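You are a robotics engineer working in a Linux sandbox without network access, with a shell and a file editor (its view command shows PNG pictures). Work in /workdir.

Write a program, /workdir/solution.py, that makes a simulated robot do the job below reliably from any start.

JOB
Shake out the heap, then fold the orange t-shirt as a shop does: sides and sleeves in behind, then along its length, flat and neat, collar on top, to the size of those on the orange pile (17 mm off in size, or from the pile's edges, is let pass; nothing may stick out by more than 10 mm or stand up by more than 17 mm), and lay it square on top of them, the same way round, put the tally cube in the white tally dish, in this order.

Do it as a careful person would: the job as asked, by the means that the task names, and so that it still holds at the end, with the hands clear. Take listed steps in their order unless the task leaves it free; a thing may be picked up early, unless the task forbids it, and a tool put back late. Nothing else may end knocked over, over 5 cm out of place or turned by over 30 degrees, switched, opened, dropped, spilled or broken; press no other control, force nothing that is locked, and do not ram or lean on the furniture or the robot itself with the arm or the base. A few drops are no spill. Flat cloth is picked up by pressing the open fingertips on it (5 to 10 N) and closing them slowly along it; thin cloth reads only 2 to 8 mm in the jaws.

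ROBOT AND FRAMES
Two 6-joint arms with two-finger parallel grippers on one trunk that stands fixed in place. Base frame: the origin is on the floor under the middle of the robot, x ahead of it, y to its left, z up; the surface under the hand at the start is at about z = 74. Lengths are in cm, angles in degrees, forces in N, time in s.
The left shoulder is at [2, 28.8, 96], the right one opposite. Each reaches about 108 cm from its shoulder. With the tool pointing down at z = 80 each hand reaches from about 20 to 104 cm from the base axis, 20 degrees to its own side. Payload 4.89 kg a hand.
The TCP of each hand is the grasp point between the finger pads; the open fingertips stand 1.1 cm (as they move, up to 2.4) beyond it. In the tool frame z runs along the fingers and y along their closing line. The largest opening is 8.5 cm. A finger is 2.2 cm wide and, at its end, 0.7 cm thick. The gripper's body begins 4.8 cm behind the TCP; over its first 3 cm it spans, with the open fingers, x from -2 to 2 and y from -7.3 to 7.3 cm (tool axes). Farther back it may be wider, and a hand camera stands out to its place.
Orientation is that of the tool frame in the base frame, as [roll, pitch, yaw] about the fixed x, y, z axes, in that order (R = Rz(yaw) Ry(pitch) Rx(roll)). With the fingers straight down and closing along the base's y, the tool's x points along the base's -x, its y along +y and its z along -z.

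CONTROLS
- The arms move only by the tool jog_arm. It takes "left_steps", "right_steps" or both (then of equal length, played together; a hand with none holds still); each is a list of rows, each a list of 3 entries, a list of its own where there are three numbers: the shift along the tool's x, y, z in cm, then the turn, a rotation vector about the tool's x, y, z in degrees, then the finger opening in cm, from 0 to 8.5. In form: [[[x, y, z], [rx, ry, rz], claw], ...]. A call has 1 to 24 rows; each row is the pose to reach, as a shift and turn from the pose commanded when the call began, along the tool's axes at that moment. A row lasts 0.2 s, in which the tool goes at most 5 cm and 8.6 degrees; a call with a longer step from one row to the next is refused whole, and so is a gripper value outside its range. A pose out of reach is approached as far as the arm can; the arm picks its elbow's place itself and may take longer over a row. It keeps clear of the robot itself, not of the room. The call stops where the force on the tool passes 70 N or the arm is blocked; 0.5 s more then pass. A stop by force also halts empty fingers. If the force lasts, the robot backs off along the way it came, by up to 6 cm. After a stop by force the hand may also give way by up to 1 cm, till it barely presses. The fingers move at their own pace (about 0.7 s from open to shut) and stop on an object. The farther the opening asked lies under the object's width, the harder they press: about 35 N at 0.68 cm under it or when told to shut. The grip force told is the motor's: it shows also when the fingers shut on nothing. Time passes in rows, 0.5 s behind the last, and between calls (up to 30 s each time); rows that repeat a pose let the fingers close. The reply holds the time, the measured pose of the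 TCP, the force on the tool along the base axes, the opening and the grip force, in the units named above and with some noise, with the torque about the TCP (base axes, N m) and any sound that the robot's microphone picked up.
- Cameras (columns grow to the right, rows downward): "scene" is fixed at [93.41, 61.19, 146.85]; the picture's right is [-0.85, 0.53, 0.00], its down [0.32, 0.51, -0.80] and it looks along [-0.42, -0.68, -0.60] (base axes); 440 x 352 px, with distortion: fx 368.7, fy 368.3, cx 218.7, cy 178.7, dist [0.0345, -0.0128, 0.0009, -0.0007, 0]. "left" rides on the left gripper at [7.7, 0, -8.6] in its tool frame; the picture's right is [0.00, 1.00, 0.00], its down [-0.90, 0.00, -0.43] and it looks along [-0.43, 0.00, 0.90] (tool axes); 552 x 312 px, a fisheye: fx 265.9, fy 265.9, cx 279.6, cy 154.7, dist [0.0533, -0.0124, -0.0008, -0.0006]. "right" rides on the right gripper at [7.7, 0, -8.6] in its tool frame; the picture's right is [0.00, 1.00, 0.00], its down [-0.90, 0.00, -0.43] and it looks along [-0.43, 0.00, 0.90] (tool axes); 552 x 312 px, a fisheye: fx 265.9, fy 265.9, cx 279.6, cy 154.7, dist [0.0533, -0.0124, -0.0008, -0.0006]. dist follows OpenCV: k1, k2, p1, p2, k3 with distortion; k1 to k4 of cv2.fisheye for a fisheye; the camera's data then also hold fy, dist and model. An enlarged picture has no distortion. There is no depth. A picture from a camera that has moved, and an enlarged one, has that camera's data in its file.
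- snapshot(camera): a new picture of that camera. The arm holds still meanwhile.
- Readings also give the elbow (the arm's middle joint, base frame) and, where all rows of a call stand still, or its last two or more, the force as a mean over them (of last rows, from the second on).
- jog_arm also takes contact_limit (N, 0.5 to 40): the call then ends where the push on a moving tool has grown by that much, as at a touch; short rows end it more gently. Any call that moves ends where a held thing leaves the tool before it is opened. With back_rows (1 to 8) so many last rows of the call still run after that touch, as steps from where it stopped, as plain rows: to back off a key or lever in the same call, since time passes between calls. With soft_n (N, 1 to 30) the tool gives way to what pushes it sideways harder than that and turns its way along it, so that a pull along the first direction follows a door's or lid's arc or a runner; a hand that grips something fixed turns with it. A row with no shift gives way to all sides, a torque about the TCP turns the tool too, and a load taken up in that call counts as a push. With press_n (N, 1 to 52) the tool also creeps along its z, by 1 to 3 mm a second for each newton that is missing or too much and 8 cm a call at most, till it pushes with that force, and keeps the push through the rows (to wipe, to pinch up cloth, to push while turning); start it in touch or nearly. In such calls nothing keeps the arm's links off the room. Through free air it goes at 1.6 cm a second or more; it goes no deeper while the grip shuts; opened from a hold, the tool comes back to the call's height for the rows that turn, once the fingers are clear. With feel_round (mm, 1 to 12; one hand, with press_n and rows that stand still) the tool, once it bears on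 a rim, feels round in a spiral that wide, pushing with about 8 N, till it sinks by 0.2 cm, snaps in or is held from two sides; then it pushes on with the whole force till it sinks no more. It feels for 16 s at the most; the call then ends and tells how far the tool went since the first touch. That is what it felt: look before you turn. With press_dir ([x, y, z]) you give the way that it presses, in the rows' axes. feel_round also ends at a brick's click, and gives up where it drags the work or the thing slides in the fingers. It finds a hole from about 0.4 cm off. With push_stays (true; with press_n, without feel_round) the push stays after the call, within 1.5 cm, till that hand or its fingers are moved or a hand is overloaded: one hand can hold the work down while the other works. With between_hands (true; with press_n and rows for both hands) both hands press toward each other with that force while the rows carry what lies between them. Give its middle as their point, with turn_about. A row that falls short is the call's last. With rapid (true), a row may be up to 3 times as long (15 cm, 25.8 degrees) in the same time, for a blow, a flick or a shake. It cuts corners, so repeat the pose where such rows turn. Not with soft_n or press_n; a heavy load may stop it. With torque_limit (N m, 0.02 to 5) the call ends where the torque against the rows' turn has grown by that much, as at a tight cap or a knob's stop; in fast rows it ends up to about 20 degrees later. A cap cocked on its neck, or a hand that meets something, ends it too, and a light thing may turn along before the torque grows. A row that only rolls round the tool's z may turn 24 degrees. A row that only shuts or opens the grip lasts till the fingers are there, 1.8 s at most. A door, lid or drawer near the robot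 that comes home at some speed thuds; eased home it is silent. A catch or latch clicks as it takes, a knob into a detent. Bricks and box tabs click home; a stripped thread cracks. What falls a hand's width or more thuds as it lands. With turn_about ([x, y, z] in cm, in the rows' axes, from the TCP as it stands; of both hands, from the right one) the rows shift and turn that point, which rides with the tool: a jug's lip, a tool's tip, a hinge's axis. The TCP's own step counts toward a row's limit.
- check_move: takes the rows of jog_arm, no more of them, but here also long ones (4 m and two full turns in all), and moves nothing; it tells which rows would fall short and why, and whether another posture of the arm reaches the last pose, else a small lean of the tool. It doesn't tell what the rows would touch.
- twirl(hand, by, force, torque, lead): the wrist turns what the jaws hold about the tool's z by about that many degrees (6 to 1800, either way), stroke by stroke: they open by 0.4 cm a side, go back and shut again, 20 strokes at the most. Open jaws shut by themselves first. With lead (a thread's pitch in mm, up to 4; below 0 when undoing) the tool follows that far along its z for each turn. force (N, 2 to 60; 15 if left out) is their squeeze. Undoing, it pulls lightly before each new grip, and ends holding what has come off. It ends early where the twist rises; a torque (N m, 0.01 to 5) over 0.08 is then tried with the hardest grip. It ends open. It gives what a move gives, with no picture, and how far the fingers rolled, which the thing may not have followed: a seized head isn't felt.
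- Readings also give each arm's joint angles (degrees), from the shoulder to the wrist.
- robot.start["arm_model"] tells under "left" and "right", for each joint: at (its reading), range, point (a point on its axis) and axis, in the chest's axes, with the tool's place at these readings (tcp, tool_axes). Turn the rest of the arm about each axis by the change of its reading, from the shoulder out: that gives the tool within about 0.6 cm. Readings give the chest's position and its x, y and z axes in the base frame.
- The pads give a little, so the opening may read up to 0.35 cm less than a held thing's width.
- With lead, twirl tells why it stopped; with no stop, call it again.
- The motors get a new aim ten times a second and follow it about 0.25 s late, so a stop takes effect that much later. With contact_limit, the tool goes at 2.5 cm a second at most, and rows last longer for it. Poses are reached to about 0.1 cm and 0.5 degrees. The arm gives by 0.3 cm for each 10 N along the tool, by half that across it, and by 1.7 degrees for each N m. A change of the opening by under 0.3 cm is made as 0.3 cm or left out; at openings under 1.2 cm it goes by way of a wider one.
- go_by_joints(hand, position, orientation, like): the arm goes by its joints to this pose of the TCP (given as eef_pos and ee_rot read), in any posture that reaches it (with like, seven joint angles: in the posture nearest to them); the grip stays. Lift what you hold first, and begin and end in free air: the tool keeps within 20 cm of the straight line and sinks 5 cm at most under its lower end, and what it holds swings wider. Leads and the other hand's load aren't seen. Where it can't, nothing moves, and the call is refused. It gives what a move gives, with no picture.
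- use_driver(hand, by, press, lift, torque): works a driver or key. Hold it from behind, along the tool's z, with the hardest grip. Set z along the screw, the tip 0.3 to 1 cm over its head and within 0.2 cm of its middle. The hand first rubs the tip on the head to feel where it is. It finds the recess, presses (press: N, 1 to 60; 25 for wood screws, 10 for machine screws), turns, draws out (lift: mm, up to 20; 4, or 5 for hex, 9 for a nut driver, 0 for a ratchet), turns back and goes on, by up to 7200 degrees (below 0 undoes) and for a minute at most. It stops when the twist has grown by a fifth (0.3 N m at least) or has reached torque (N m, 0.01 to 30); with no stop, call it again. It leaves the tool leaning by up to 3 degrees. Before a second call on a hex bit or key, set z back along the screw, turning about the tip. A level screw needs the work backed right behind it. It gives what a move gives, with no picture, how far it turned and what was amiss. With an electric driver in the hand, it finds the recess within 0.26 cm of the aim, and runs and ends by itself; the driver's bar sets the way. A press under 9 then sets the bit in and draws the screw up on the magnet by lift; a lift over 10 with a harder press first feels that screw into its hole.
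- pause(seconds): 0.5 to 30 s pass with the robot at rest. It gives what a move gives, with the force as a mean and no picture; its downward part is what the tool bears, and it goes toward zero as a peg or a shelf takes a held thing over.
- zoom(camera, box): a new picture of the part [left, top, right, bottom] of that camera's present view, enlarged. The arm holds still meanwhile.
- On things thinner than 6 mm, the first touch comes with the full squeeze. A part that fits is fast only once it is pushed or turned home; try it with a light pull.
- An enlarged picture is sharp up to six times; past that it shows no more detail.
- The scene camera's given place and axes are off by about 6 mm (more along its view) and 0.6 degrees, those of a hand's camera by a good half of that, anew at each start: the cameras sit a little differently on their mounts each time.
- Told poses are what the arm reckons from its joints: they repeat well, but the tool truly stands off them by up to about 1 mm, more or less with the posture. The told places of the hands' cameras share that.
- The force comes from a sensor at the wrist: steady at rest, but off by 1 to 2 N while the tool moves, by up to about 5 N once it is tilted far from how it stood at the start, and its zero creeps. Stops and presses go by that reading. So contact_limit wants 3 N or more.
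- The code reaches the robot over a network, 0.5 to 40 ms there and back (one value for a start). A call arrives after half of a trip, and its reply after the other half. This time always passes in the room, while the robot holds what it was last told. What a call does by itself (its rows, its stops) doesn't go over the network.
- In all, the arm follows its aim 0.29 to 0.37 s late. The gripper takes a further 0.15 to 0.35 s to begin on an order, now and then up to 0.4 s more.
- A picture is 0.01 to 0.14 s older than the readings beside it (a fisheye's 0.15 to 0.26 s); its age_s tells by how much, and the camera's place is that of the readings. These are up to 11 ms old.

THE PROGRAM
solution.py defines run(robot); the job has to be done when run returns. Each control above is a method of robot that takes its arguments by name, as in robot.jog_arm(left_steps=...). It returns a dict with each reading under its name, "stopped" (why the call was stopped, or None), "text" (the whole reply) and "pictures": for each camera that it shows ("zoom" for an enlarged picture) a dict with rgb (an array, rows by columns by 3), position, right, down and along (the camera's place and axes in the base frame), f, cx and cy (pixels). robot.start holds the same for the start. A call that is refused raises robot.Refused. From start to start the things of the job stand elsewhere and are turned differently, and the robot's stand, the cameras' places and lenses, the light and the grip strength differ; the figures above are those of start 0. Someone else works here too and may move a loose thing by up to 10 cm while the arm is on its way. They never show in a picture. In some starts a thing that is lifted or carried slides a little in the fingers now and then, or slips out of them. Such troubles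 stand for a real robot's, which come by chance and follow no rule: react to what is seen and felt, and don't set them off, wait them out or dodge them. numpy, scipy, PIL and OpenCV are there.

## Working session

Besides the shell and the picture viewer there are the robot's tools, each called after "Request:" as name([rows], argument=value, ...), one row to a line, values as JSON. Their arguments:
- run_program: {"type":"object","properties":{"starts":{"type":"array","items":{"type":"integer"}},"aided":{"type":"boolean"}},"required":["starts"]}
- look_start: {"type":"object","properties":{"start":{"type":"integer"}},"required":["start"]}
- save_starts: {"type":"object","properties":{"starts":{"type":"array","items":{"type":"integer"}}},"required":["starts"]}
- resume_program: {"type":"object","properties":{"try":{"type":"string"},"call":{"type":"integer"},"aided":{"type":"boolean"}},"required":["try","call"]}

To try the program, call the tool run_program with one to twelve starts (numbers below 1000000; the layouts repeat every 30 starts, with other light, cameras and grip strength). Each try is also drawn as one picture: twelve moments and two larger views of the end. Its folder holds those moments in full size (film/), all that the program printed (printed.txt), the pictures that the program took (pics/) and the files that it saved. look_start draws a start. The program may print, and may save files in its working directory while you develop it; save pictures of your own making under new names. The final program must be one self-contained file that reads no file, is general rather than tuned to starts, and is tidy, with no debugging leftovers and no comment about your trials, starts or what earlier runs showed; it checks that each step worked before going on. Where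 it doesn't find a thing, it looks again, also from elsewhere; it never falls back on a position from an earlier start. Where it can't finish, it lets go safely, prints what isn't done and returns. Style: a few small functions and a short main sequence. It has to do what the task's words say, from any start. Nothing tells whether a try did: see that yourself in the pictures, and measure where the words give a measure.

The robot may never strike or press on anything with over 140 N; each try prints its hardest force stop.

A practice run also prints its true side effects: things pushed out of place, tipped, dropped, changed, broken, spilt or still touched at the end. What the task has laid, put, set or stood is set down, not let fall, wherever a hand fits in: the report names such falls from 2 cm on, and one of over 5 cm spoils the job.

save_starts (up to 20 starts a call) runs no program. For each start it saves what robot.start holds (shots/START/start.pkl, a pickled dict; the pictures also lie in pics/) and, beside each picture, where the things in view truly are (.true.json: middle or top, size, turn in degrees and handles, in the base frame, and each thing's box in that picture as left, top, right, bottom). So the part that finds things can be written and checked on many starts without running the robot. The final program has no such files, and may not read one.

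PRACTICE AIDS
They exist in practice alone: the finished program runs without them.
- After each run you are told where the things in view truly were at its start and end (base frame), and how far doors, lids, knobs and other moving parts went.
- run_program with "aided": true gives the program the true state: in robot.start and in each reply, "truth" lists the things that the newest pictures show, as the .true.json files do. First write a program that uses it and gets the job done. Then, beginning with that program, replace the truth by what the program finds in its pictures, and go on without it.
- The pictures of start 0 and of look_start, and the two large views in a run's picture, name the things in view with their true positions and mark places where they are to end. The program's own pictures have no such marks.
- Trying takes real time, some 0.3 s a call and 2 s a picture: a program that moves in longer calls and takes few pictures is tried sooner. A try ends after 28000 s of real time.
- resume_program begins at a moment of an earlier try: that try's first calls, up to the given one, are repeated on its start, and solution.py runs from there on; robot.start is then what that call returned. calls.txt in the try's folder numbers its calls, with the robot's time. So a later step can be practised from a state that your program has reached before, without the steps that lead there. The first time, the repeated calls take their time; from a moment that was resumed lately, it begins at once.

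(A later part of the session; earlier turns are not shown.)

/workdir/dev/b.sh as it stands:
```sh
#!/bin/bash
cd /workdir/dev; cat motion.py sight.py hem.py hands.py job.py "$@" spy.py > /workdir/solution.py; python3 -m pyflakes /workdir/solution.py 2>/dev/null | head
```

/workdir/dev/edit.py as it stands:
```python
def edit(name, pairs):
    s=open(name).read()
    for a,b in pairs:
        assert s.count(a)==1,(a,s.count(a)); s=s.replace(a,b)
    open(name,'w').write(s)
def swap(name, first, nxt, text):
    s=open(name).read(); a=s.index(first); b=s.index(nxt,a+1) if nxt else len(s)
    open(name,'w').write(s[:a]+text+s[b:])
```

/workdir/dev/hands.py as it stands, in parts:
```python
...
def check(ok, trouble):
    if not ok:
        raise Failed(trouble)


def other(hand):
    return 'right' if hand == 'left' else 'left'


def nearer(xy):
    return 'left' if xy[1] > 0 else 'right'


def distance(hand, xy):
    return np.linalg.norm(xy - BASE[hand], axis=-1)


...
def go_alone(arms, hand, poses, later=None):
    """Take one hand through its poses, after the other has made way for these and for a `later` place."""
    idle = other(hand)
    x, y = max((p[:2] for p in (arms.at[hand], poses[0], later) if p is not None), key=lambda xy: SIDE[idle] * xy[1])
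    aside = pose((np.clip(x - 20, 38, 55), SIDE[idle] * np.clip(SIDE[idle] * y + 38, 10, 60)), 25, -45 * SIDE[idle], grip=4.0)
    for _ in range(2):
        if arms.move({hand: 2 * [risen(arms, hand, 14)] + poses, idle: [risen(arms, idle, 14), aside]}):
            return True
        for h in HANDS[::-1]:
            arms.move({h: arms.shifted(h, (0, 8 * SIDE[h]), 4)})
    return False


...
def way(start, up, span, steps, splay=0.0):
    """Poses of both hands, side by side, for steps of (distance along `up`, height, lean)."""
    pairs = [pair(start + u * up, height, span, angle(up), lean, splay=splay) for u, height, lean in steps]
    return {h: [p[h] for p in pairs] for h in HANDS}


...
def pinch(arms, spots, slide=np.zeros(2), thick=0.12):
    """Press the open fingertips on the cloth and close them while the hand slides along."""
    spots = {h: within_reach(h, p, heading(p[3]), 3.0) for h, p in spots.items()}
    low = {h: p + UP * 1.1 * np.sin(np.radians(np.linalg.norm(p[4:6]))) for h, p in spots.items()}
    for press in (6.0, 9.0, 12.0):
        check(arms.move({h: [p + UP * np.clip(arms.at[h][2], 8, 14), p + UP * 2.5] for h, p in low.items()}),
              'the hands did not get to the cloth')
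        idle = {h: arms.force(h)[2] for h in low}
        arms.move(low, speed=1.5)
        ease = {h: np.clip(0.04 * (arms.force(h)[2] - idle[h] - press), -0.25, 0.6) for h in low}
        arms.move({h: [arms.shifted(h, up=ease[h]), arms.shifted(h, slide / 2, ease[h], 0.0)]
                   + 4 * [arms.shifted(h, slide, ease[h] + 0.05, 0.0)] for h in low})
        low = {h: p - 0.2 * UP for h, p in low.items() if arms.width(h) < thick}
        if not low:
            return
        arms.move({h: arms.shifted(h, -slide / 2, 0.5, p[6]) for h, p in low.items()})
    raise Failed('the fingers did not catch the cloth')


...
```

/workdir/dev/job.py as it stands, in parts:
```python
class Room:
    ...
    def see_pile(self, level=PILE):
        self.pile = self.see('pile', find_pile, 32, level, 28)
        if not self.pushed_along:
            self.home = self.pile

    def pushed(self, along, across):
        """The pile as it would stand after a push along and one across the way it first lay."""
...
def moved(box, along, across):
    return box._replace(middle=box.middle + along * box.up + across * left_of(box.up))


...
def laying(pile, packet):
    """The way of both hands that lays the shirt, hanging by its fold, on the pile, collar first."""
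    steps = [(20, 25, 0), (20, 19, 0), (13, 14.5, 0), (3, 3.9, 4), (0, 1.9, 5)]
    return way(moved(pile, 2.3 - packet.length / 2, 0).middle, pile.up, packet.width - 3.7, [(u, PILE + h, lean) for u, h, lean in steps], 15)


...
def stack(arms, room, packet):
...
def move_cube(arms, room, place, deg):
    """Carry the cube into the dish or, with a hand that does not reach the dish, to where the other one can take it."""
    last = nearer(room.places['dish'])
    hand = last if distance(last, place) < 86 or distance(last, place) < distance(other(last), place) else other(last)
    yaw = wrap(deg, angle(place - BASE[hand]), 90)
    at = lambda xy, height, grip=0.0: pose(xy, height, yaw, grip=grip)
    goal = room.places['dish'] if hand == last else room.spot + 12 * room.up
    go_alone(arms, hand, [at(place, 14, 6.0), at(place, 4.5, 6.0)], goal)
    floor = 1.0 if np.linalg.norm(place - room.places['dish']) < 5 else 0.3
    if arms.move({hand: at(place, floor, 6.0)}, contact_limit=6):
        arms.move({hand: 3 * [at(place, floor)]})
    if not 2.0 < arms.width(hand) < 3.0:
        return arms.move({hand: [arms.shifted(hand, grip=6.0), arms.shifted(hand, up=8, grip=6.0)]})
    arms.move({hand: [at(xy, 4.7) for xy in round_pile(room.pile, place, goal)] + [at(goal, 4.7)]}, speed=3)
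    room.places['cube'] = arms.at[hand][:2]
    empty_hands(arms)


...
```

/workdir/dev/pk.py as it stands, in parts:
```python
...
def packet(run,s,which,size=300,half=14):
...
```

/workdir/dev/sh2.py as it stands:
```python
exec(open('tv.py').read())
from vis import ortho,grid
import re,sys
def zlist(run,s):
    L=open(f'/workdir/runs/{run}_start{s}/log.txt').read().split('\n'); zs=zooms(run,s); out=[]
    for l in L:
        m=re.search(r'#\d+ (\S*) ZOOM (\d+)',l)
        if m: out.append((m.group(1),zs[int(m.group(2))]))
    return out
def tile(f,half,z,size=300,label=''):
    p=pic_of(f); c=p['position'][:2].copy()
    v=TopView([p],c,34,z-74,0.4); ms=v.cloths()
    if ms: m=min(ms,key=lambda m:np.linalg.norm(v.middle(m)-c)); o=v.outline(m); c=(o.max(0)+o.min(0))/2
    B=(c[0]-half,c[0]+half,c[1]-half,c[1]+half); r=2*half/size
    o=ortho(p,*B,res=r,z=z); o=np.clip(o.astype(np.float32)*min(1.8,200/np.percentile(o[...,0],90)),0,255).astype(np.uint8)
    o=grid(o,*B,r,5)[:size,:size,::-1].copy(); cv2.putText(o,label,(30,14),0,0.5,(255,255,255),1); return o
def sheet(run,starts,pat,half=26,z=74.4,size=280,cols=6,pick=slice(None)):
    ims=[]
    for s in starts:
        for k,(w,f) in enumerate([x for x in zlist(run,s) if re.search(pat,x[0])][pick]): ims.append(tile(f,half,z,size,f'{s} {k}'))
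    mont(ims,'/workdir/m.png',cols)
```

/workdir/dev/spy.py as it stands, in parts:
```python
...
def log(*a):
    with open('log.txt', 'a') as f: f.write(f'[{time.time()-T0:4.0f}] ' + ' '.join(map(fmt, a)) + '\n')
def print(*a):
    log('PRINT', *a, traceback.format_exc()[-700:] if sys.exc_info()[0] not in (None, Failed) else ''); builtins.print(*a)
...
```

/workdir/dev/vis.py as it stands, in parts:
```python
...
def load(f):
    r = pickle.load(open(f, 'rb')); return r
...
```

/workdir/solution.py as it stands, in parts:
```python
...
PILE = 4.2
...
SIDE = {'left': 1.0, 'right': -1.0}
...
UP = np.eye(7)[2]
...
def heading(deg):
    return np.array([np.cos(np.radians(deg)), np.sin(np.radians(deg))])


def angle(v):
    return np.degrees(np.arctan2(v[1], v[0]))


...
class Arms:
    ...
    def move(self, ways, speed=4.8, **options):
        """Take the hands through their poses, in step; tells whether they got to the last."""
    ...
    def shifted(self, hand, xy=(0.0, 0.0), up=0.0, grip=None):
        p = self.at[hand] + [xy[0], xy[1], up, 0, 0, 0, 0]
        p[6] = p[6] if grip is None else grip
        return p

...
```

View /workdir/m.png

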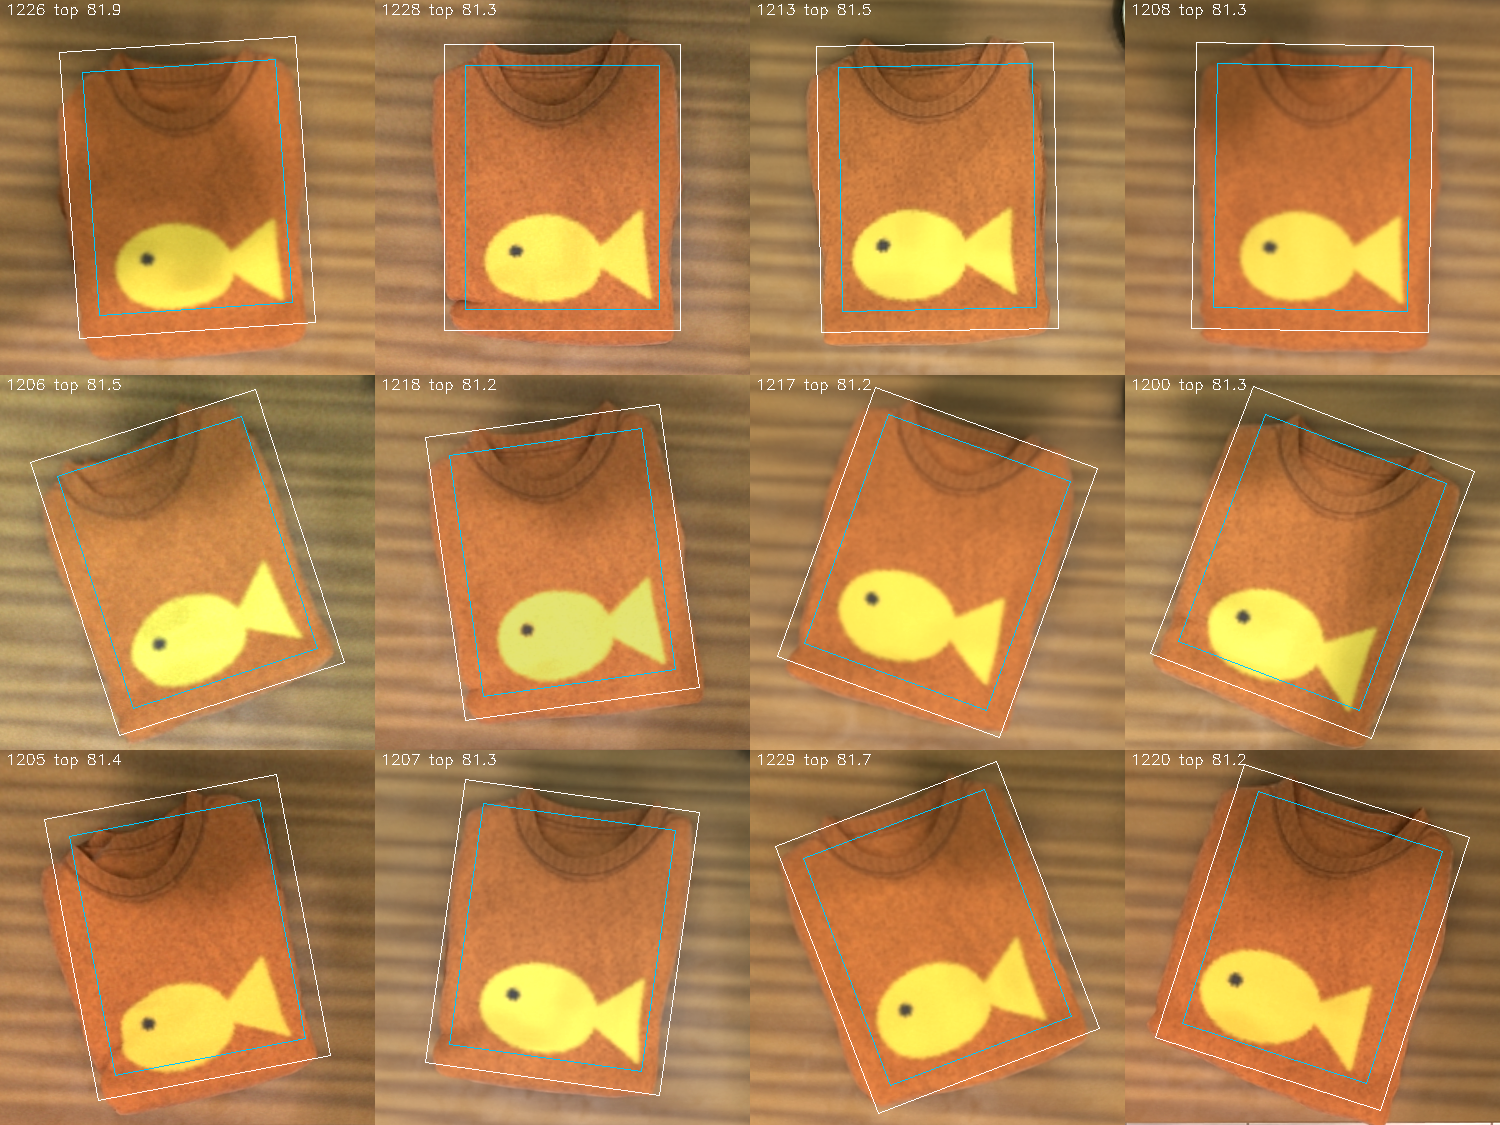

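```bash
cd /workdir/runs/031_start1213; sed 's/\[\[\[[^ ]*//' log.txt | cut -c1-210 | sed -n '136,234p' | grep -v ZOOM | cut -c8-; cat /workdir/dev/ev.py
```

```text
#109 fold/spread/lay_flat/carry t 227.3 l [48.8, 42.9, 1.1, -89.9, 25.4, -0.0] F[-0.2, -0.6, -0.7] w0.32 r [48.9, 13.8, 1.0, 90.0, 25.4, -0.2] F[0.7, 0.3, -0.7] w0.32 
#110 fold/spread/lay_flat/let_go t 228.8 l [48.8, 42.9, 1.3, -89.9, 24.9, 0.1] F[0.0, 0.0, -1.0] w2.99 r [48.8, 13.8, 1.2, 90.0, 25.3, -0.2] F[0.6, 0.0, -0.8] w2.99 
#111 fold/spread/lay_flat/let_go t 230.1 l [44.7, 46.3, 8.3, -90.0, 23.3, -0.1] F[-0.2, -0.3, -1.4] w2.99 r [44.8, 10.3, 8.1, 90.1, 25.4, -0.0] F[0.8, 0.3, -1.0] w2.99 
#112 fold/spread/see_shirt t 235.3 l [76.0, 28.4, 35.9, 0.1, 0.1, 0.2] F[-0.1, -0.2, -0.5] w8.52 r [55.1, -10.1, 24.9, 45.0, 0.4, 0.1] F[0.0, 0.0, -0.5] w4.0 
  = fit_hem [47.2, 28.41] [1.0, 0.01] 0.24
  = fit_body [47.34, 28.49] [1.0, -0.0] 43.22 32.56
#114 fold/fold_side/pinch t 239.4 l [78.0, 46.7, 2.6, -0.0, -0.1, 0.1] F[-0.5, -0.2, 0.0] w3.49 r [48.9, 43.3, 3.1, -0.2, 45.1, -0.4] F[0.8, 0.3, -0.7] w3.52 
#115 fold/fold_side/pinch t 240.4 l [78.1, 46.7, 0.4, -0.0, 0.1, -0.1] F[-0.7, -0.3, 6.5] w3.52 r [48.9, 43.4, 1.0, -0.2, 45.3, -0.4] F[1.4, -0.2, 5.0] w3.52 
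#116 fold/fold_side/pinch t 242.3 l [78.1, 45.2, 0.5, 0.1, 0.4, 0.0] F[-0.4, 2.8, 7.8] w0.36 r [48.8, 41.8, 1.1, -0.3, 45.1, 0.0] F[0.7, 2.3, 5.0] w0.24 
#117 fold/fold_side/carry t 244.9 l [78.0, 29.6, 1.6, 0.0, 0.1, 24.9] F[-0.9, -1.9, 0.8] w0.36 r [48.8, 32.4, 1.4, 0.1, 44.9, 24.6] F[1.8, -0.4, 0.0] w0.24 
#118 fold/fold_side/let_go t 246.4 l [78.0, 29.6, 1.8, 0.0, 0.1, 24.9] F[-0.8, -2.2, 0.7] w3.04 r [48.8, 32.3, 1.6, 0.2, 45.0, 24.7] F[1.7, -0.4, 1.4] w2.99 
#119 fold/fold_side/let_go t 248.5 l [81.5, 25.3, 8.7, 0.0, 0.1, 24.9] F[-1.6, -2.4, 0.3] w3.04 r [45.4, 28.7, 8.6, 0.1, 44.9, 24.6] F[1.9, -0.7, -1.3] w3.04 
#120 fold/see_shirt t 253.9 l [76.2, 28.3, 36.0, 0.1, 0.1, -0.1] F[-0.3, -0.6, -0.4] w8.52 r [55.0, -12.7, 25.0, 45.0, -0.1, -0.1] F[0.1, 0.4, -0.3] w4.05 
#122 fold/fold_side/pinch t 256.9 l [48.8, 13.6, 2.5, -0.3, -0.1, 0.0] F[-0.6, -0.3, 0.1] w3.55 r [80.3, 6.2, 2.5, -0.2, -0.0, -0.2] F[0.2, 0.1, 0.0] w3.52 
#123 fold/fold_side/pinch t 257.9 l [48.8, 13.6, 0.2, -0.3, -0.1, 0.1] F[-0.9, -1.0, 3.7] w3.55 r [80.3, 6.2, 0.2, -0.1, 0.1, -0.0] F[-1.1, -0.4, 5.2] w3.55 
#124 fold/fold_side/pinch t 260.4 l [48.9, 15.3, 0.3, -0.2, 0.2, -0.0] F[1.4, 1.3, 7.4] w0.36 r [80.4, 7.9, 0.4, -0.2, 0.3, -0.0] F[0.5, -1.9, 5.6] w0.24 
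#125 fold/fold_side/carry t 263.7 l [48.8, 23.7, 1.6, -0.2, 0.1, -25.0] F[0.0, 1.1, -0.9] w0.32 r [80.4, 30.4, 1.7, -0.1, 40.3, 14.2] F[1.1, -2.7, 3.5] w0.24 
#126 fold/fold_side/let_go t 265.2 l [48.8, 23.6, 1.7, -0.2, 0.1, -25.0] F[-0.3, 1.0, -1.0] w2.99 r [80.4, 30.5, 1.8, -0.2, 40.4, 14.4] F[1.9, -0.7, 2.7] w3.08 
#127 fold/fold_side/let_go t 266.9 l [45.4, 26.9, 8.7, -0.1, -0.0, -24.9] F[-0.1, 1.1, -1.7] w2.99 r [83.2, 34.8, 7.6, -0.0, 55.9, 30.1] F[1.4, -0.6, -0.8] w3.04  NOTE right hand OOR: row 5 (row 5: joint
#128 fold/see_shirt t 272.4 l [76.1, 24.2, 36.0, -0.2, 0.0, 0.1] F[-1.2, -0.3, -0.2] w8.52 r [54.5, -14.2, 24.0, 45.1, -0.1, 0.2] F[0.4, 0.1, -0.6] w4.05 
  = fit_body [47.2, 27.94] [1.0, 0.05] 43.69 17.4
#130 fold/fold_length/pinch t 276.0 l [48.1, 34.3, 2.9, -86.8, 0.4, -10.1] F[-0.1, 0.4, -0.2] w4.05 r [49.0, 21.5, 2.7, 93.0, -0.4, 9.7] F[0.7, -0.6, 0.2] w4.05 
#131 fold/fold_length/pinch t 277.0 l [48.2, 34.3, 0.4, -86.7, 0.6, -10.0] F[0.1, 0.9, 2.5] w4.05 r [49.1, 21.5, 0.5, 93.1, -0.0, 9.7] F[0.7, -0.5, 6.2] w4.11 
#132 fold/fold_length/pinch t 278.9 l [50.1, 34.4, 0.5, -86.7, 0.7, -9.9] F[-2.2, 0.5, 6.0] w0.44 r [50.9, 21.6, 0.6, 93.0, -0.2, 10.1] F[-0.5, -0.9, 8.5] w0.36 
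#133 fold/fold_length/carry t 283.2 l [83.9, 36.2, 2.5, -87.1, -19.4, -11.0] F[-0.5, 0.2, -0.4] w0.44 r [84.7, 23.3, 2.4, 92.8, 10.7, 34.9] F[1.2, -0.9, -0.2] w0.36 
#134 fold/fold_length/let_go t 284.7 l [83.9, 36.3, 2.7, -86.6, -19.3, -11.2] F[-0.9, 0.2, -0.7] w3.04 r [84.7, 23.3, 2.6, 92.9, 10.9, 34.8] F[1.1, -1.2, -0.4] w2.96 
#135 fold/fold_length/let_go t 286.1 l [87.7, 40.0, 9.8, -87.1, -14.9, -11.2] F[-0.5, 0.1, -0.6] w3.04 r [88.8, 20.0, 9.7, 92.9, 15.5, 37.9] F[1.2, -1.3, -0.9] w2.96 
#136 fold/see_packet/see_shirt t 291.6 l [84.6, 30.1, 36.0, 0.1, -0.1, -0.1] F[-0.5, -0.3, -0.4] w8.52 r [55.0, -10.0, 25.0, 45.0, 0.0, -0.1] F[0.5, 0.1, -0.3] w4.08 
  = fit_box [79.18, 29.43] [1.0, -0.01] 22.73 17.45
#138 stack/shift_into_reach t 295.3 l [56.2, 40.3, 29.0, -90.0, 0.1, -15.0] F[0.0, 0.6, -0.8] w4.52 r [56.1, 16.4, 29.0, 89.9, -0.1, 15.1] F[0.8, -0.6, -0.4] w4.49 
  = shift_into_reach 0 0
#139 stack/turn_round/slide t 299.2 l [79.1, 29.5, 2.5, -90.6, -0.3, 0.2] F[-0.2, -0.6, 0.2] w8.52 r [44.3, -10.0, 25.1, 45.4, 0.1, -0.2] F[0.2, 0.2, -0.1] w4.08 
#140 stack/turn_round/slide t 300.2 l [79.2, 29.5, 0.0, -90.6, -0.2, 0.2] F[-0.3, -0.2, 1.8] w8.52 
#141 stack/turn_round/slide t 301.1 l [79.1, 29.5, -0.1, -90.6, -0.2, 0.2] F[-0.5, 0.0, 2.5] w8.52 
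#142 stack/turn_round/slide t 301.9 l [79.1, 29.6, -0.2, -90.5, -0.1, 0.2] F[-0.9, 0.3, 4.4] w8.52 
#143 stack/turn_round/slide t 302.8 l [79.2, 29.6, -0.3, -90.5, -0.1, 0.2] F[-0.9, -0.1, 7.1] w8.57 
#144 stack/turn_round/slide t 303.6 l [79.2, 29.6, -0.4, -90.5, -0.1, 0.2] F[-1.3, -0.1, 10.1] w8.57 
#145 stack/turn_round/slide t 304.5 l [79.2, 29.5, -0.4, -90.5, 0.0, 0.3] F[-1.2, 1.7, 11.5] w8.6 
#146 stack/turn_round/slide t 305.3 l [79.3, 29.5, -0.5, -90.5, -0.1, 0.3] F[-1.8, 1.0, 15.7] w8.6 
#147 stack/turn_round/slide t 311.0 l [64.4, 28.4, -0.6, 99.4, 0.6, -0.0] F[3.5, -0.4, 12.4] w8.69 
#148 stack/turn_round/slide t 311.8 l [64.4, 28.4, -0.6, 99.4, 0.6, -0.1] F[3.1, -0.4, 12.3] w8.69 
#149 stack/turn_round/slide t 312.9 l [64.2, 28.4, 6.8, 99.7, 0.0, -0.1] F[-0.1, -0.4, -0.5] w8.52 
#150 stack/bring_pile_into_reach/see_pile t 318.9 l [49.4, 31.2, 25.1, -45.0, 0.1, 0.0] F[-0.6, -0.1, -0.6] w4.0 r [61.0, -8.0, 29.7, 14.8, 0.2, -0.3] F[0.1, 0.1, -0.2] w8.52 
#151 stack/bring_pile_into_reach/see_pile t 320.4 l [49.4, 31.1, 25.0, -45.0, -0.4, 0.2] F[0.0, -0.4, -0.2] w4.0 r [69.4, -7.0, 32.0, -0.3, -0.1, 0.0] F[0.2, 0.1, -0.8] w8.52 
  = fit_box [61.68, -6.83] [1.0, -0.01] 21.41 17.43
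#153 stack/bring_pile_into_reach/shift_into_reach t 324.1 l [56.2, 40.4, 29.0, -89.9, 0.3, -15.3] F[-0.5, 0.4, -1.5] w4.52 r [56.2, 16.4, 29.0, 90.1, 0.2, 14.9] F[1.1, -1.0, -0.1] w4.49 
  = shift_into_reach 0 0
#154 stack/see_packet/see_shirt t 329.1 l [71.9, 28.3, 35.9, -0.0, -0.2, 0.3] F[-0.8, -0.1, -0.5] w8.52 r [51.9, -10.0, 24.9, 44.9, 0.2, 0.2] F[0.1, 0.1, -0.1] w4.0 
  = fit_box [64.68, 28.85] [1.0, 0.01] 21.57 17.42
#156 stack/pinch t 332.9 l [74.1, 35.6, 3.0, -89.5, -5.9, -15.2] F[-0.3, 0.8, -1.1] w4.52 r [74.0, 22.3, 3.0, 90.8, -6.6, 21.3] F[0.7, -1.0, -0.5] w4.52 
#157 stack/pinch t 334.0 l [74.1, 35.6, 0.6, -89.4, -6.0, -15.2] F[0.1, 0.8, 2.0] w4.52 r [74.0, 22.3, 0.7, 90.9, -6.7, 21.2] F[0.2, -0.5, 4.2] w4.56 
#158 stack/pinch t 336.9 l [72.2, 35.6, 0.8, -89.4, -5.8, -15.1] F[1.1, 1.7, 7.9] w0.83 r [72.1, 22.2, 1.1, 90.9, -6.8, 21.3] F[-1.3, -1.0, 9.9] w0.77 
#159 stack/carry t 339.5 l [57.0, 35.7, 27.9, -89.3, 0.2, -15.3] F[-0.3, -0.5, -1.7] w0.8 r [57.1, 22.0, 27.9, 90.7, -0.6, 15.1] F[0.6, 0.2, -0.8] w0.71 
#160 stack/carry t 342.5 l [73.2, -0.1, 29.3, -90.9, -0.3, -15.2] F[-0.2, 0.3, -1.2] w0.8 r [73.1, -13.8, 29.1, 89.2, -0.1, 14.7] F[0.6, 0.5, -0.2] w0.71 
#161 stack/carry t 345.8 l [53.4, 0.2, 6.1, -90.9, 4.9, -15.1] F[0.3, -0.2, 0.3] w0.8 r [53.1, -13.5, 6.1, 89.1, 5.0, 14.8] F[1.2, 0.0, 0.3] w0.71 
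#162 stack/let_go t 347.2 l [53.3, 0.2, 6.3, -90.9, 4.9, -15.1] F[0.0, 0.7, -1.3] w2.99 r [53.1, -13.4, 6.3, 89.1, 5.2, 15.3] F[0.9, -0.4, -0.5] w3.04 
#163 stack/let_go t 348.6 l [49.3, 3.7, 13.3, -90.9, 4.9, -15.2] F[-0.1, 0.6, -1.2] w2.99 r [49.0, -16.9, 13.3, 89.1, 5.3, 15.3] F[0.7, -0.3, -0.7] w3.04 
#164 stack/pat t 353.5 l [43.6, 28.9, 24.9, -45.0, 0.1, 0.0] F[-0.2, -0.7, -0.6] w4.0 r [63.6, -9.0, 8.3, -0.7, -0.1, 0.0] F[-0.1, 0.1, 0.1] w8.52 
#165 stack/pat t 355.4 r [63.6, -9.1, 8.2, -0.7, -0.0, -0.0] F[0.1, 0.0, -0.6] w8.52 
#166 stack/pat t 357.6 r [63.7, -4.4, 8.3, -0.7, -0.0, -0.0] F[-0.5, 0.1, -0.8] w8.52 
#167 stack/pat t 360.0 r [59.1, -9.0, 8.2, -0.7, 0.1, 0.2] F[0.2, 0.4, -0.7] w8.52 
#168 stack/pat t 362.3 r [59.2, -4.3, 8.3, -0.7, 0.1, 0.2] F[-0.3, 0.1, -0.7] w8.52 
#169 stack/pat t 364.7 r [54.6, -8.9, 8.2, -0.7, 0.1, 0.2] F[0.3, 0.0, -1.2] w8.52 
#170 stack/pat t 367.0 r [54.7, -4.3, 8.3, -0.8, 0.1, 0.2] F[0.0, 0.4, -0.9] w8.52 
#171 stack/pat t 368.0 r [54.7, -4.4, 16.3, -0.7, 0.1, 0.2] F[-0.3, -0.1, -0.6] w8.52 
#172 overhang t 370.7 l [38.0, 33.5, 25.0, -45.0, 0.1, 0.0] F[-0.7, -0.9, -0.5] w4.0 r [69.3, -6.8, 32.0, -0.2, 0.2, 0.3] F[-0.1, 0.1, -0.8] w8.52 
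  = fit_box [61.76, -6.56] [1.0, 0.02] 24.08 17.88
  = overhang 1.43
#174 put_pile_back/push_pile/push t 375.1 l [41.8, 40.8, 25.0, -45.0, 0.1, 0.0] F[-0.6, -0.4, -0.6] w4.0 r [61.5, -19.8, 4.1, 89.6, -0.1, 18.1] F[0.6, -0.5, -0.2] w8.48 
#175 put_pile_back/push_pile/push t 378.0 r [61.7, 2.5, -0.5, 89.6, -0.1, 18.1] F[0.0, -0.1, -0.6] w8.52 
#176 put_pile_back/push_pile/push t 380.3 r [61.7, -2.3, 14.0, 89.6, -0.1, 18.1] F[0.5, -0.4, -0.7] w8.52 
#177 put_pile_back/push_pile/see_pile t 384.6 l [69.6, 12.6, 31.8, 0.0, -0.3, -0.2] F[-0.5, -0.5, -0.4] w8.52 r [49.7, -25.4, 25.1, 45.4, 0.1, -0.1] F[-0.1, 0.4, -0.6] w4.0 
  = fit_box [61.36, 12.91] [1.0, 0.07] 24.26 18.17
#179 put_pile_back/push_pile/push t 387.7 l [44.3, 13.2, 4.0, -0.7, 18.0, 0.1] F[-0.7, -0.6, -0.3] w8.52 r [49.6, -25.4, 25.0, 44.8, -0.4, 0.1] F[-0.1, 0.3, -0.2] w4.0 
#180 put_pile_back/push_pile/push t 389.4 l [57.4, 13.1, -0.5, -0.8, 17.9, -0.1] F[-2.1, -0.3, 0.6] w8.57 
#181 put_pile_back/push_pile/push t 390.8 l [52.4, 13.1, 14.0, -0.7, 18.1, -0.0] F[-0.2, -0.8, -1.4] w8.52 
#182 put_pile_back/push_pile/see_pile t 393.9 l [79.1, 12.8, 32.0, -0.0, 0.0, 0.4] F[-1.0, -0.4, -0.6] w8.52 r [55.0, -25.1, 25.0, 44.8, 0.1, -0.1] F[-0.2, 0.3, -0.1] w4.0 
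  = fit_box [68.82, 12.74] [1.0, 0.06] 24.42 18.23
#184 put_pile_back/push_pile/push t 397.3 l [51.8, 12.8, 4.1, -0.7, 18.0, -0.2] F[-1.0, -0.9, -0.2] w8.52 r [55.0, -25.2, 25.0, 45.3, 0.1, -0.1] F[0.1, 0.5, -0.3] w4.0 
#185 put_pile_back/push_pile/push t 398.7 l [57.4, 12.7, -0.6, -0.7, 17.9, -0.2] F[-1.6, -0.9, -1.1] w8.52 
#186 put_pile_back/push_pile/push t 400.1 l [52.4, 12.8, 14.0, -0.6, 18.1, -0.2] F[-0.6, -0.6, -1.3] w8.52 
#187 put_pile_back/push_pile/see_pile t 403.0 l [79.2, 12.7, 32.0, -0.1, -0.1, -0.3] F[0.0, -0.4, -0.3] w8.52 r [55.1, -25.3, 25.0, 44.8, 0.1, -0.1] F[0.2, 0.4, -0.6] w4.0 
  = fit_box [68.88, 12.69] [1.0, 0.06] 24.29 18.17
#189 put_pile_back/push_pile/push t 406.4 l [51.9, 12.9, 4.0, -0.5, 18.0, 0.0] F[-0.7, -0.6, -0.4] w8.52 r [55.0, -25.4, 25.0, 44.8, 0.1, -0.1] F[-0.4, 0.3, -0.8] w4.0 
#190 put_pile_back/push_pile/push t 407.8 l [57.5, 12.8, -0.6, -0.5, 17.8, 0.0] F[-1.8, -1.1, -0.6] w8.52 
#191 put_pile_back/push_pile/push t 409.3 l [52.5, 12.9, 14.0, -0.5, 18.0, -0.1] F[-0.4, -0.7, -1.5] w8.52 
#192 put_pile_back/push_pile/see_pile t 412.1 l [79.1, 12.7, 32.1, -0.0, 0.3, 0.0] F[-0.8, -0.5, -0.4] w8.52 r [55.0, -25.3, 25.0, 45.3, -0.4, 0.1] F[0.0, 0.1, -0.7] w4.0 
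  = fit_box [68.98, 12.71] [1.0, 0.06] 24.41 18.2
exec(open('sh2.py').read())
def final(run,s,size=375,half=15):
    Z=zlist(run,s); k=[i for i,(w,f) in enumerate(Z) if 'overhang' in w or 'inspect' in w]
    if not k: return None
    L=[l for l in open(f'/workdir/runs/{run}_start{s}/log.txt') if 'ZOOM' in l]; l=L[k[-1]]
    T=[(eval(a),float(b)) for a,b in re.findall(r'\((\[[^\]]*\]) (-?[\d.]+)\)',l)]
    top=re.search(r'\],([\d.]+),0\.\d+',l)
    p=pic_of(Z[k[-1]][1]); c=np.array(max(T,key=lambda t:t[0][2])[0][:2]) if T else p['position'][:2]
    B=(c[0]-half,c[0]+half,c[1]-half,c[1]+half); r=2*half/size
    o=ortho(p,*B,res=r,z=79.2); o=np.clip(o.astype(np.float32)*min(1.8,220/np.percentile(o[...,0],90)),0,255).astype(np.uint8)[:size,:size,::-1].copy()
    if T:
        up=heading(max(T,key=lambda t:t[0][2])[1]+90)
        for e,col in ((0,(255,255,255)),(-1.7,(255,200,0))):
            pts=[c+a*(11.45+e)*up+b*(9.45+e)*left_of(up) for a,b in ((1,1),(1,-1),(-1,-1),(-1,1))]
            cv2.polylines(o,[np.int32([[(B[3]-q[1])/r,(B[1]-q[0])/r] for q in pts])],True,col,1)
    cv2.putText(o,f'{s} top {top.group(1) if top else ""}',(5,14),0,0.5,(255,255,255),1); return o
if __name__=='__main__':
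    ims=[final(sys.argv[1],s) for s in sys.argv[2:]]; mont([i for i in ims if i is not None],'/workdir/m.png',4)
```

```bash
cd /workdir/runs; grep -c "NOTE" 031_start*/log.txt; grep -h "NOTE" 031_start12{26,28,08,06,18,17,00,05,07,29,20}/log.txt | cut -c1-330; grep -h STOP 031_start*/log.txt | grep -v "changed by as much\|changed by " | cut -c1-300
```

```text
031_start1200/log.txt:0
031_start1205/log.txt:0
031_start1206/log.txt:0
031_start1207/log.txt:0
031_start1208/log.txt:0
031_start1213/log.txt:14
031_start1217/log.txt:0
031_start1218/log.txt:0
031_start1220/log.txt:0
031_start1226/log.txt:0
031_start1228/log.txt:0
031_start1229/log.txt:0
[1528] #84 stack/turn_round/slide t 186.0 r [63.5, -0.5, 6.8, 99.3, 0.2, -0.1] F[0.2, 0.3, -0.5] w8.53 STOP stopped in row 2 (right hand): the held thing left the tool; the commanded pose is now the measured one
[1643] #82 stack/turn_round/slide t 177.4 l [57.9, 4.6, 6.8, 100.3, -0.0, 0.1] F[0.1, 0.4, 0.5] w8.5 STOP stopped in row 2 (left hand): the held thing left the tool; the commanded pose is now the measured one
[1638] #81 stack/turn_round/slide t 174.2 l [51.1, 8.6, 6.8, 101.6, -0.1, -0.1] F[0.1, 0.4, 0.3] w8.47 STOP stopped in row 2 (left hand): the held thing left the tool; the commanded pose is now the measured one
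[1683] #81 stack/turn_round/slide t 180.5 l [55.7, 14.1, 6.8, 98.9, 0.2, -0.1] F[-0.1, 0.1, 0.2] w8.51 STOP stopped in row 2 (left hand): the held thing left the tool; the commanded pose is now the measured one
[2092] #96 stack/turn_round/slide t 222.2 l [60.0, 19.0, 6.7, 99.7, -0.2, -0.3] F[-0.2, 0.4, -0.6] w8.52 STOP stopped in row 2 (left hand): the held thing left the tool; the commanded pose is now the measured one
[1518] #82 stack/turn_round/slide t 169.7 l [51.2, 0.7, 6.8, 99.5, -0.0, -0.3] F[0.2, 0.9, -0.3] w8.53 STOP stopped in row 2 (left hand): the held thing left the tool; the commanded pose is now the measured one
[1697] #94 stack/turn_round/slide t 192.0 l [74.4, 6.4, 6.5, 98.6, 0.4, 0.2] F[-0.8, -0.3, -0.8] w8.51 STOP stopped in row 2 (left hand): the held thing left the tool; the commanded pose is now the measured one
[1462] #83 stack/turn_round/slide t 176.3 r [50.5, -3.5, 6.8, 97.8, -0.2, 0.1] F[-0.5, 0.1, 0.5] w8.53 STOP stopped in row 2 (right hand): the held thing left the tool; the commanded pose is now the measured one
[1544] #82 stack/turn_round/slide t 177.7 l [56.3, 9.0, 6.6, 102.3, 0.1, -0.6] F[-0.3, 0.3, -0.8] w8.53 STOP stopped in row 2 (left hand): the held thing left the tool; the commanded pose is now the measured one
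[2133] #125 tally/tally/move_cube t 277.4 r [53.8, 3.7, 4.7, 68.1, 0.1, 0.3] F[0.0, 0.4, 0.1] w0.0 STOP stopped in row 5 (right hand): the held thing left the tool; the commanded pose is now the measured one
[2175] #135 tally/tally/move_cube t 301.3 r [62.9, -17.0, 4.6, 68.1, -0.1, 0.1] F[0.1, 0.5, 0.5] w0.0 STOP stopped in row 13 (right hand): the held thing left the tool; the commanded pose is now the measured one
```

```bash
cd /workdir/dev; cat pk.py; cat rel.py; python3 pk.py 031 1226 1228 1213 1208 1206 1218 1217 1200 1205 1207 1229 1220
```

```text
exec(open('sh2.py').read())
def packet(run,s,which,size=300,half=14):
    Z=zlist(run,s); L=open(f'/workdir/runs/{run}_start{s}/log.txt').read().split('\n')
    idx=[i for i,l in enumerate(L) if 'ZOOM' in l]; ks=[k for k,i in enumerate(idx) if 'see_packet' in L[i] and 'fit_box' in L[i+1]]
    k=ks[which]; c,up=[np.array(eval(x)) for x in re.findall(r'\[-?[\d.]+, -?[\d.]+\]',L[idx[k]+1])]
    p=pic_of(Z[k][1]); B=(c[0]-half,c[0]+half,c[1]-half,c[1]+half); r=2*half/size
    o=ortho(p,*B,res=r,z=75.5); o=np.clip(o.astype(np.float32)*min(1.8,220/np.percentile(o[...,0],90)),0,255).astype(np.uint8)[:size,:size,::-1].copy()
    a,b=[float(x)/2 for x in L[idx[k]+1].split()[-2:]]
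    pts=[c+i*a*up+j*b*left_of(up) for i,j in ((1,1),(1,-1),(-1,-1),(-1,1))]
    cv2.polylines(o,[np.int32([[(B[3]-q[1])/r,(B[1]-q[0])/r] for q in pts])],True,(255,255,255),1)
    cv2.putText(o,f'{s}',(5,14),0,0.5,(255,255,255),1); return o
S=sys.argv[2:]; mont([packet(sys.argv[1],s,w) for w in (0,-1) for s in S],'/workdir/m.png',len(S))
import re,sys,numpy as np
np.set_printoptions(precision=1,suppress=True)
run=sys.argv[1]
for s in sys.argv[2:]:
    o=[]
    for l in open(f'/workdir/runs/{run}_start{s}/log.txt'):
        if 'ZOOM' in l and re.search('overhang|see_pile',l):
            T=sorted([(eval(a),float(b)) for a,b in re.findall(r'\((\[[^\]]*\]) (-?[\d.]+)\)',l)],key=lambda t:-t[0][2])
            if not T: continue
            c=np.array(T[0][0][:2]); a=np.radians(T[0][1]+90); R=np.array([[np.cos(a),np.sin(a)],[-np.sin(a),np.cos(a)]])
            if 'overhang' in l:
                m=re.search(r'ZOOM \d+ \[(\[\[.*?\]\]),(\[.*?\])',l); C=np.array(eval(m.group(1))); nk=np.array(eval(m.group(2)))
                o.append(f'nk{R@(nk[:2]-c)} sl{R@(C[2:,:2].mean(0)-c)} low{R@(np.array(T[-1][0][:2])-c)}')
            last=(c,R,T[0][1]+90)
            pend='see_pile' in l
        elif 'fit_box' in l and globals().get('pend'):
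            v=[eval(x) for x in re.findall(r'\[-?[\d.]+, -?[\d.]+\]',l)]; err=f'seen{last[1]@(np.array(v[0])-last[0])} da{np.degrees(np.arctan2(v[1][1],v[1][0]))-last[2]:.0f}'; pend=False
    print(s,err,*o,sep=' | ')
```

View /workdir/m.png

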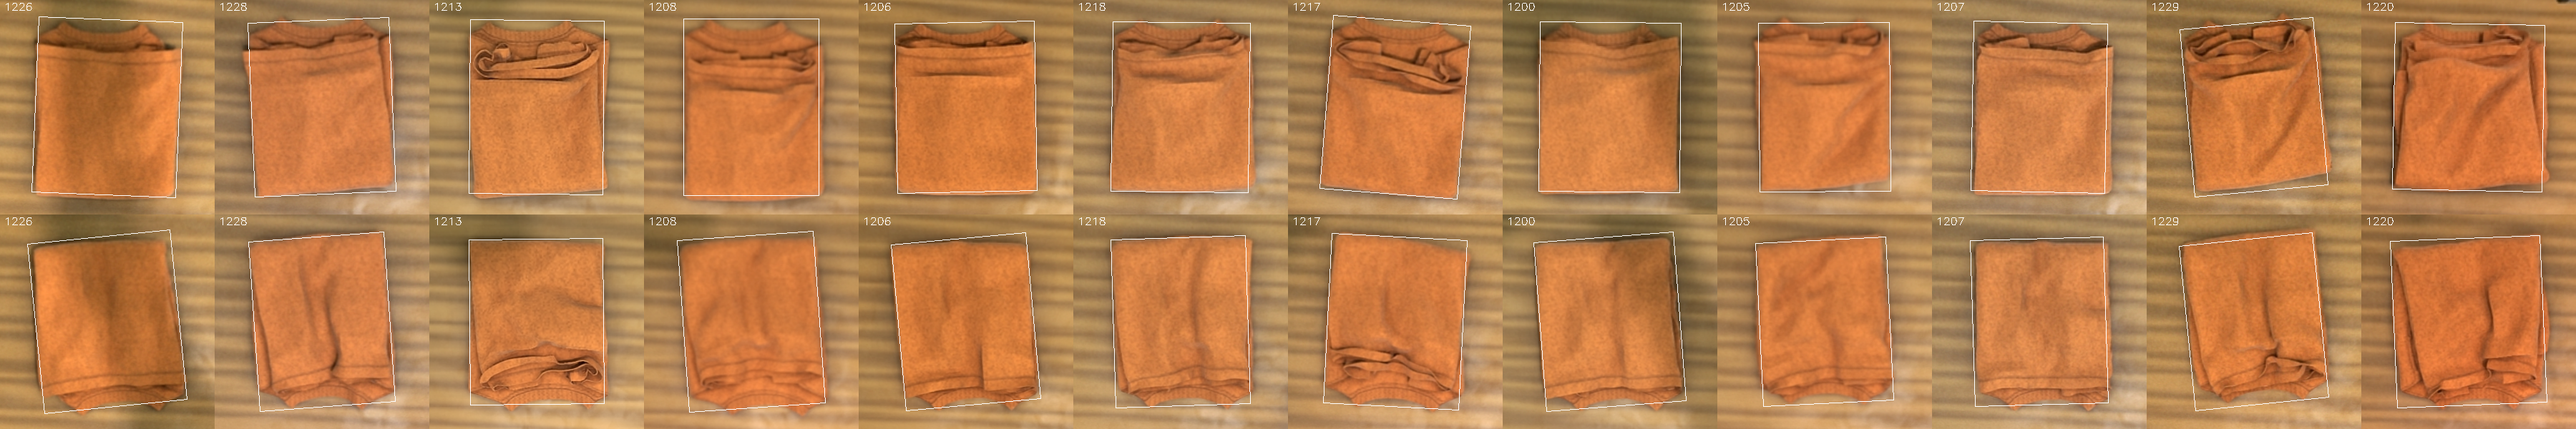

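```bash
cd /workdir/dev; cat > skew.py <<'E'
import re,sys,glob,numpy as np
np.set_printoptions(precision=1,suppress=True,linewidth=200)
A=[]
for run in sys.argv[1:]:
  for d in sorted(glob.glob(f'/workdir/runs/{run}_start*')):
    L=open(d+'/log.txt').read().split('\n'); v=[]; fin=None; strip=None
    for i,l in enumerate(L):
        m=re.search(r'ZOOM \d+ (\[\S*\])',l)
        if not m: continue
        t=eval(m.group(1)); own,nk=np.array(t[0])[:,:2],np.array(t[1][:2])
        if ('see_packet' in l and 'fit_box' in L[i+1]) or ('fold/see_shirt' in l and 'fit_body' in L[i+1]):
            c,up=[np.array(eval(x)) for x in re.findall(r'\[-?[\d.]+, -?[\d.]+\]',L[i+1])]
            if (nk-c)@up<0: up=-up
            n=np.array([-up[1],up[0]])
            v.append([(nk-c)@n,(own[:2].mean(0)-c)@n])
        if 'overhang' in l and len(t)>4:
            T=sorted([(eval(a),float(b)) for a,b in re.findall(r'\((\[[^\]]*\]) (-?[\d.]+)\)',l)],key=lambda t:-t[0][2])
            if not T or fin is not None: continue
            c=np.array(T[0][0][:2]); a=np.radians(T[0][1]+90); R=np.array([[np.cos(a),np.sin(a)],[-np.sin(a),np.cos(a)]])
            C=(np.array(t[5])[:,:2]-c)@R.T; near,far=C[C[:,0]<0],C[C[:,0]>0]
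            near,far=near[np.argsort(-near[:,1])],far[np.argsort(-far[:,1])]
            fin=[(R@(nk-c))[1],(R@(own[:2].mean(0)-c))[1],far[:,1].mean(),near[:,1].mean(),far[1,0]-far[0,0],near[1,0]-near[0,0]]
    if len(v)>=3 and fin: A.append(np.r_[np.ravel(v[-3:]),fin]); print(d[-14:],A[-1])
print('strip nk,hem | before nk,hem | after nk,hem | final nk,hem (mirrored), far, near, far tilt, near tilt'); print(np.mean(A,0),np.std(A,0),sep='\n'); print(np.corrcoef(np.array(A).T)[[6,8,10]])
E
python3 skew.py 021 031
```

```text
ns/021_start10 [ 0.9 -0.7  1.6  2.5  0.5  1.3  0.  -0.2  1.1 -0.1  1.8 -0.6]
ns/021_start13 [ 0.8  0.6  0.9  1.2  0.8  1.4  1.3  0.2  1.7 -0.   1.9 -0.3]
ns/021_start15 [ 0.8  0.1  0.4  0.4  0.7  0.1 -0.6 -0.9 -0.  -0.5  1.7 -0.3]
ns/021_start16 [ 1.8 -0.2  1.7 -0.8  0.9 -1.1 -0.9  0.4  0.5 -0.1  1.9  0.6]
ns/021_start17 [-0.1  0.6  0.6  1.5  0.7  1.9  0.2 -0.9  1.7 -0.1  2.1 -0.6]
ns/021_start21 [-0.3 -1.2  0.8  2.3  0.2  2.1 -0.3 -0.3  0.2  0.3  0.8 -1.2]
ns/021_start23 [-1.2  0.5 -1.   0.6 -0.5  0.8  1.7 -0.5 -0.1  0.4 -0.9  0.1]
ns/021_start24 [ 1.4  0.   1.4  0.7  1.3  0.4 -0.1 -0.5 -0.1 -0.2  1.1  1.2]
ns/021_start26 [-0.1  0.  -0.   0.3  0.   0.7  0.5 -0.3  0.1 -0.3  1.2  0.6]
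ns/021_start28 [-1.9 -0.9 -1.5 -0.2 -0.2  1.4  2.5  0.5  1.8 -0.2  1.3  0.1]
uns/021_start3 [ 0.9 -0.3  0.7 -1.3  0.4 -1.2 -0.5  1.6  0.4 -0.5  1.6 -0.2]
uns/021_start9 [ 0.5  0.6  0.5  0.2  0.4  0.1 -0.2 -0.2 -0.6 -0.3  1.1  0.1]
/031_start1200 [ 0.4 -0.2  0.8 -0.4  0.6 -0.2 -0.1 -0.6  0.3 -0.5  1.7  0.4]
/031_start1205 [-0.1 -0.3  0.  -0.   0.3  0.5  1.9  0.2  1.6 -0.3  2.8  1.2]
/031_start1206 [ 0.7  0.6  0.8 -0.2  0.4 -0.4  1.1 -0.1  0.8 -0.   2.2  1.4]
/031_start1207 [ 1.1  0.2  1.4  0.4  0.9  0.3 -0.9  0.1  0.2 -0.1  1.8  0.1]
/031_start1208 [ 0.9 -0.2  0.9 -0.7  1.1 -0.1 -1.  -0.3  0.1 -0.3  1.3 -0.1]
/031_start1213 [ 0.5  0.1  1.4  1.7  1.7  2.1 -0.  -0.3  1.4  0.1  2.4  0.4]
/031_start1217 [ 0.2 -1.2  0.2 -1.   0.7 -0.3  1.4  0.5  1.9 -0.3  2.2  1.1]
/031_start1218 [ 0.1 -0.1  0.8  1.9  0.4  1.9 -0.   0.   1.  -0.4  1.9 -0.4]
/031_start1220 [-0.1 -1.2  0.8  0.6  0.7  0.9  0.  -0.6  1.3  0.2  1.6 -1.3]
/031_start1226 [ 0.5 -0.5  0.8 -0.2  0.9  0.  -1.1  0.9 -0.9 -0.1 -0.3  0.7]
/031_start1228 [-0.1  0.7 -0.1  0.3  0.2  0.3  0.5  0.6  1.1  0.2  2.2 -1. ]
/031_start1229 [-0.1 -0.1  0.3  0.7  0.4  1.1 -0.8  0.  -0.2  0.1 -0.5 -0.4]
strip nk,hem | before nk,hem | after nk,hem | final nk,hem (mirrored), far, near, far tilt, near tilt
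[ 0.3 -0.1  0.6  0.4  0.6  0.6  0.2 -0.   0.6 -0.1  1.4  0.1]
[0.8 0.6 0.7 1.  0.5 0.9 1.  0.6 0.8 0.2 0.9 0.7]
[[-0.6  0.  -0.7 -0.  -0.5  0.2  1.   0.   0.6  0.1  0.2  0.2]
 [-0.3 -0.2 -0.1  0.2  0.   0.3  0.6  0.   1.   0.1  0.7 -0.1]
 [ 0.3  0.1  0.3 -0.   0.4 -0.1  0.2  0.   0.7 -0.4  1.   0.1]]
```

```bash
cd /workdir/dev; for f in job hands motion sight; do cp $f.py ${f}_v4.py; done; cat > /tmp/e.py <<'E'
from edit import *
edit('job.py', [
("""        if not self.pushed_along:
            self.home = self.pile
""", """        if not self.pushed_along:
            self.home = self.pile
        self.pile = self.home._replace(middle=self.pile.middle, up=self.pile.up)
"""),
("""    last = nearer(room.places['dish'])
    hand = last if distance(last, place) < 86 or distance(last, place) < distance(other(last), place) else other(last)
""", """    last, handover = nearer(room.places['dish']), room.spot + 10 * room.up
    hand = last if distance(last, place) < max(86, distance(last, handover) + 3, distance(other(last), place)) else other(last)
"""),
("hand == last else room.spot + 12 * room.up", "hand == last else handover"),
("""    return way(moved(pile, 2.3 - packet.length / 2, 0).middle, pile.up, packet.width - 3.7, [(u, PILE + h, lean) for u, h, lean in steps], 15)
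""", """    fold_edge, up = moved(pile, 2.35 - packet.length / 2, 0).middle, heading(angle(pile.up) - 1.5)
    return way(fold_edge, up, packet.width - 3.7, [(u, PILE + h, lean) for u, h, lean in steps], 15)
"""),
])
edit('hands.py', [
("""    for _ in range(2):
        if arms.move({hand: 2""", """    for up in (4, -6, 0):
        if arms.move({hand: 2"""),
("arms.move({h: arms.shifted(h, (0, 8 * SIDE[h]), 4)})", "arms.move({h: arms.shifted(h, (0, 8 * SIDE[h]), max(up, 9 - arms.at[h][2]))})"),
("""        check(arms.move({h: [p + UP * np.clip(arms.at[h][2], 8, 14), p + UP * 2.5] for h, p in low.items()}),
              'the hands did not get to the cloth')
""", """        check(arms.move({h: [p + UP * 8, p + UP * 2.5] for h, p in low.items()}), 'the hands did not get to the cloth')
"""),
])
E
PYTHONPATH=. python3 /tmp/e.py
cat > exp.py <<'E'


_TRUE = {}
def _layout():
    return _TRUE['cube']
_overhang, _stack_carry, _run0 = overhang, carry, run
def run(robot):
    cube = [t for t in robot.start['truth'] if t['name'] == 'tally cube'][0]['centre']
    near = lambda *c: np.linalg.norm(np.array(cube[:2]) - c) < 0.5
    _TRUE['redo'] = near(34.6, 43.8) or near(40.0, 50.3) or near(53.9, 70.8)
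    _TRUE['drop'] = near(44.9, 40.8) or near(59.5, 24.7)
    _run0(robot)
def overhang(arms, pile):
    r = _overhang(arms, pile)
    if _TRUE['redo']:
        _TRUE['redo'] = False
        log('FORCED REDO', r)
        return 9.0
    return r
def carry(arms, ways, **o):
    if _TRUE['drop'] and inspect.stack(0)[1].function == 'stack' and o.get('speed') == 3:
        _TRUE['drop'] = False
        log('FORCED DROP')
        arms.move({'left': arms.shifted('left', grip=3.0)}); arms.move({'left': arms.shifted('left', (0, 6), 3, grip=3.0)}); arms.move({'left': arms.shifted('left', grip=0.0)})
    return _stack_carry(arms, ways, **o)
E
./b.sh exp.py; python3 -c "
import ast;ast.parse(open('/workdir/solution.py').read())"; python3 - <<'E'
import json,glob
d=json.load(open(glob.glob('/workdir/shots/6/pics/*scene.true.json')[0])); print(str(d)[:600])
E
```

```text
{'time_s': 0.0, 'things': [{'name': 'orange t-shirt', 'centre': [44.2, 8.8, 77.2], 'corners': [[34.4, 13.5, 74.2], [50.9, -1.4, 74.4], [54.0, 3.3, 74.3], [39.8, 20.7, 74.8]], 'top_z': 85.1, 'own_corners': [[52.1, 9.0, 74.1], [44.8, 8.4, 74.1], [39.6, 18.8, 74.1], [49.4, 0.9, 74.1]], 'lies_open': 0.2, 'neck': [35.9, 11.3, 74.5], 'box': [161, 158, 218, 229]}, {'name': 'tally cube', 'centre': [34.6, 43.8, 75.2], 'size': [2.5, 2.5, 2.5], 'yaw': 89.0, 'tilt': 0, 'foot_top_z': [74.0, 76.5], 'box': [106, 279, 120, 291]}, {'name': 'white tally dish', 'top': [59.1, -50.0, 74.3], 'size': [5.6, 5.6], 'ya
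```

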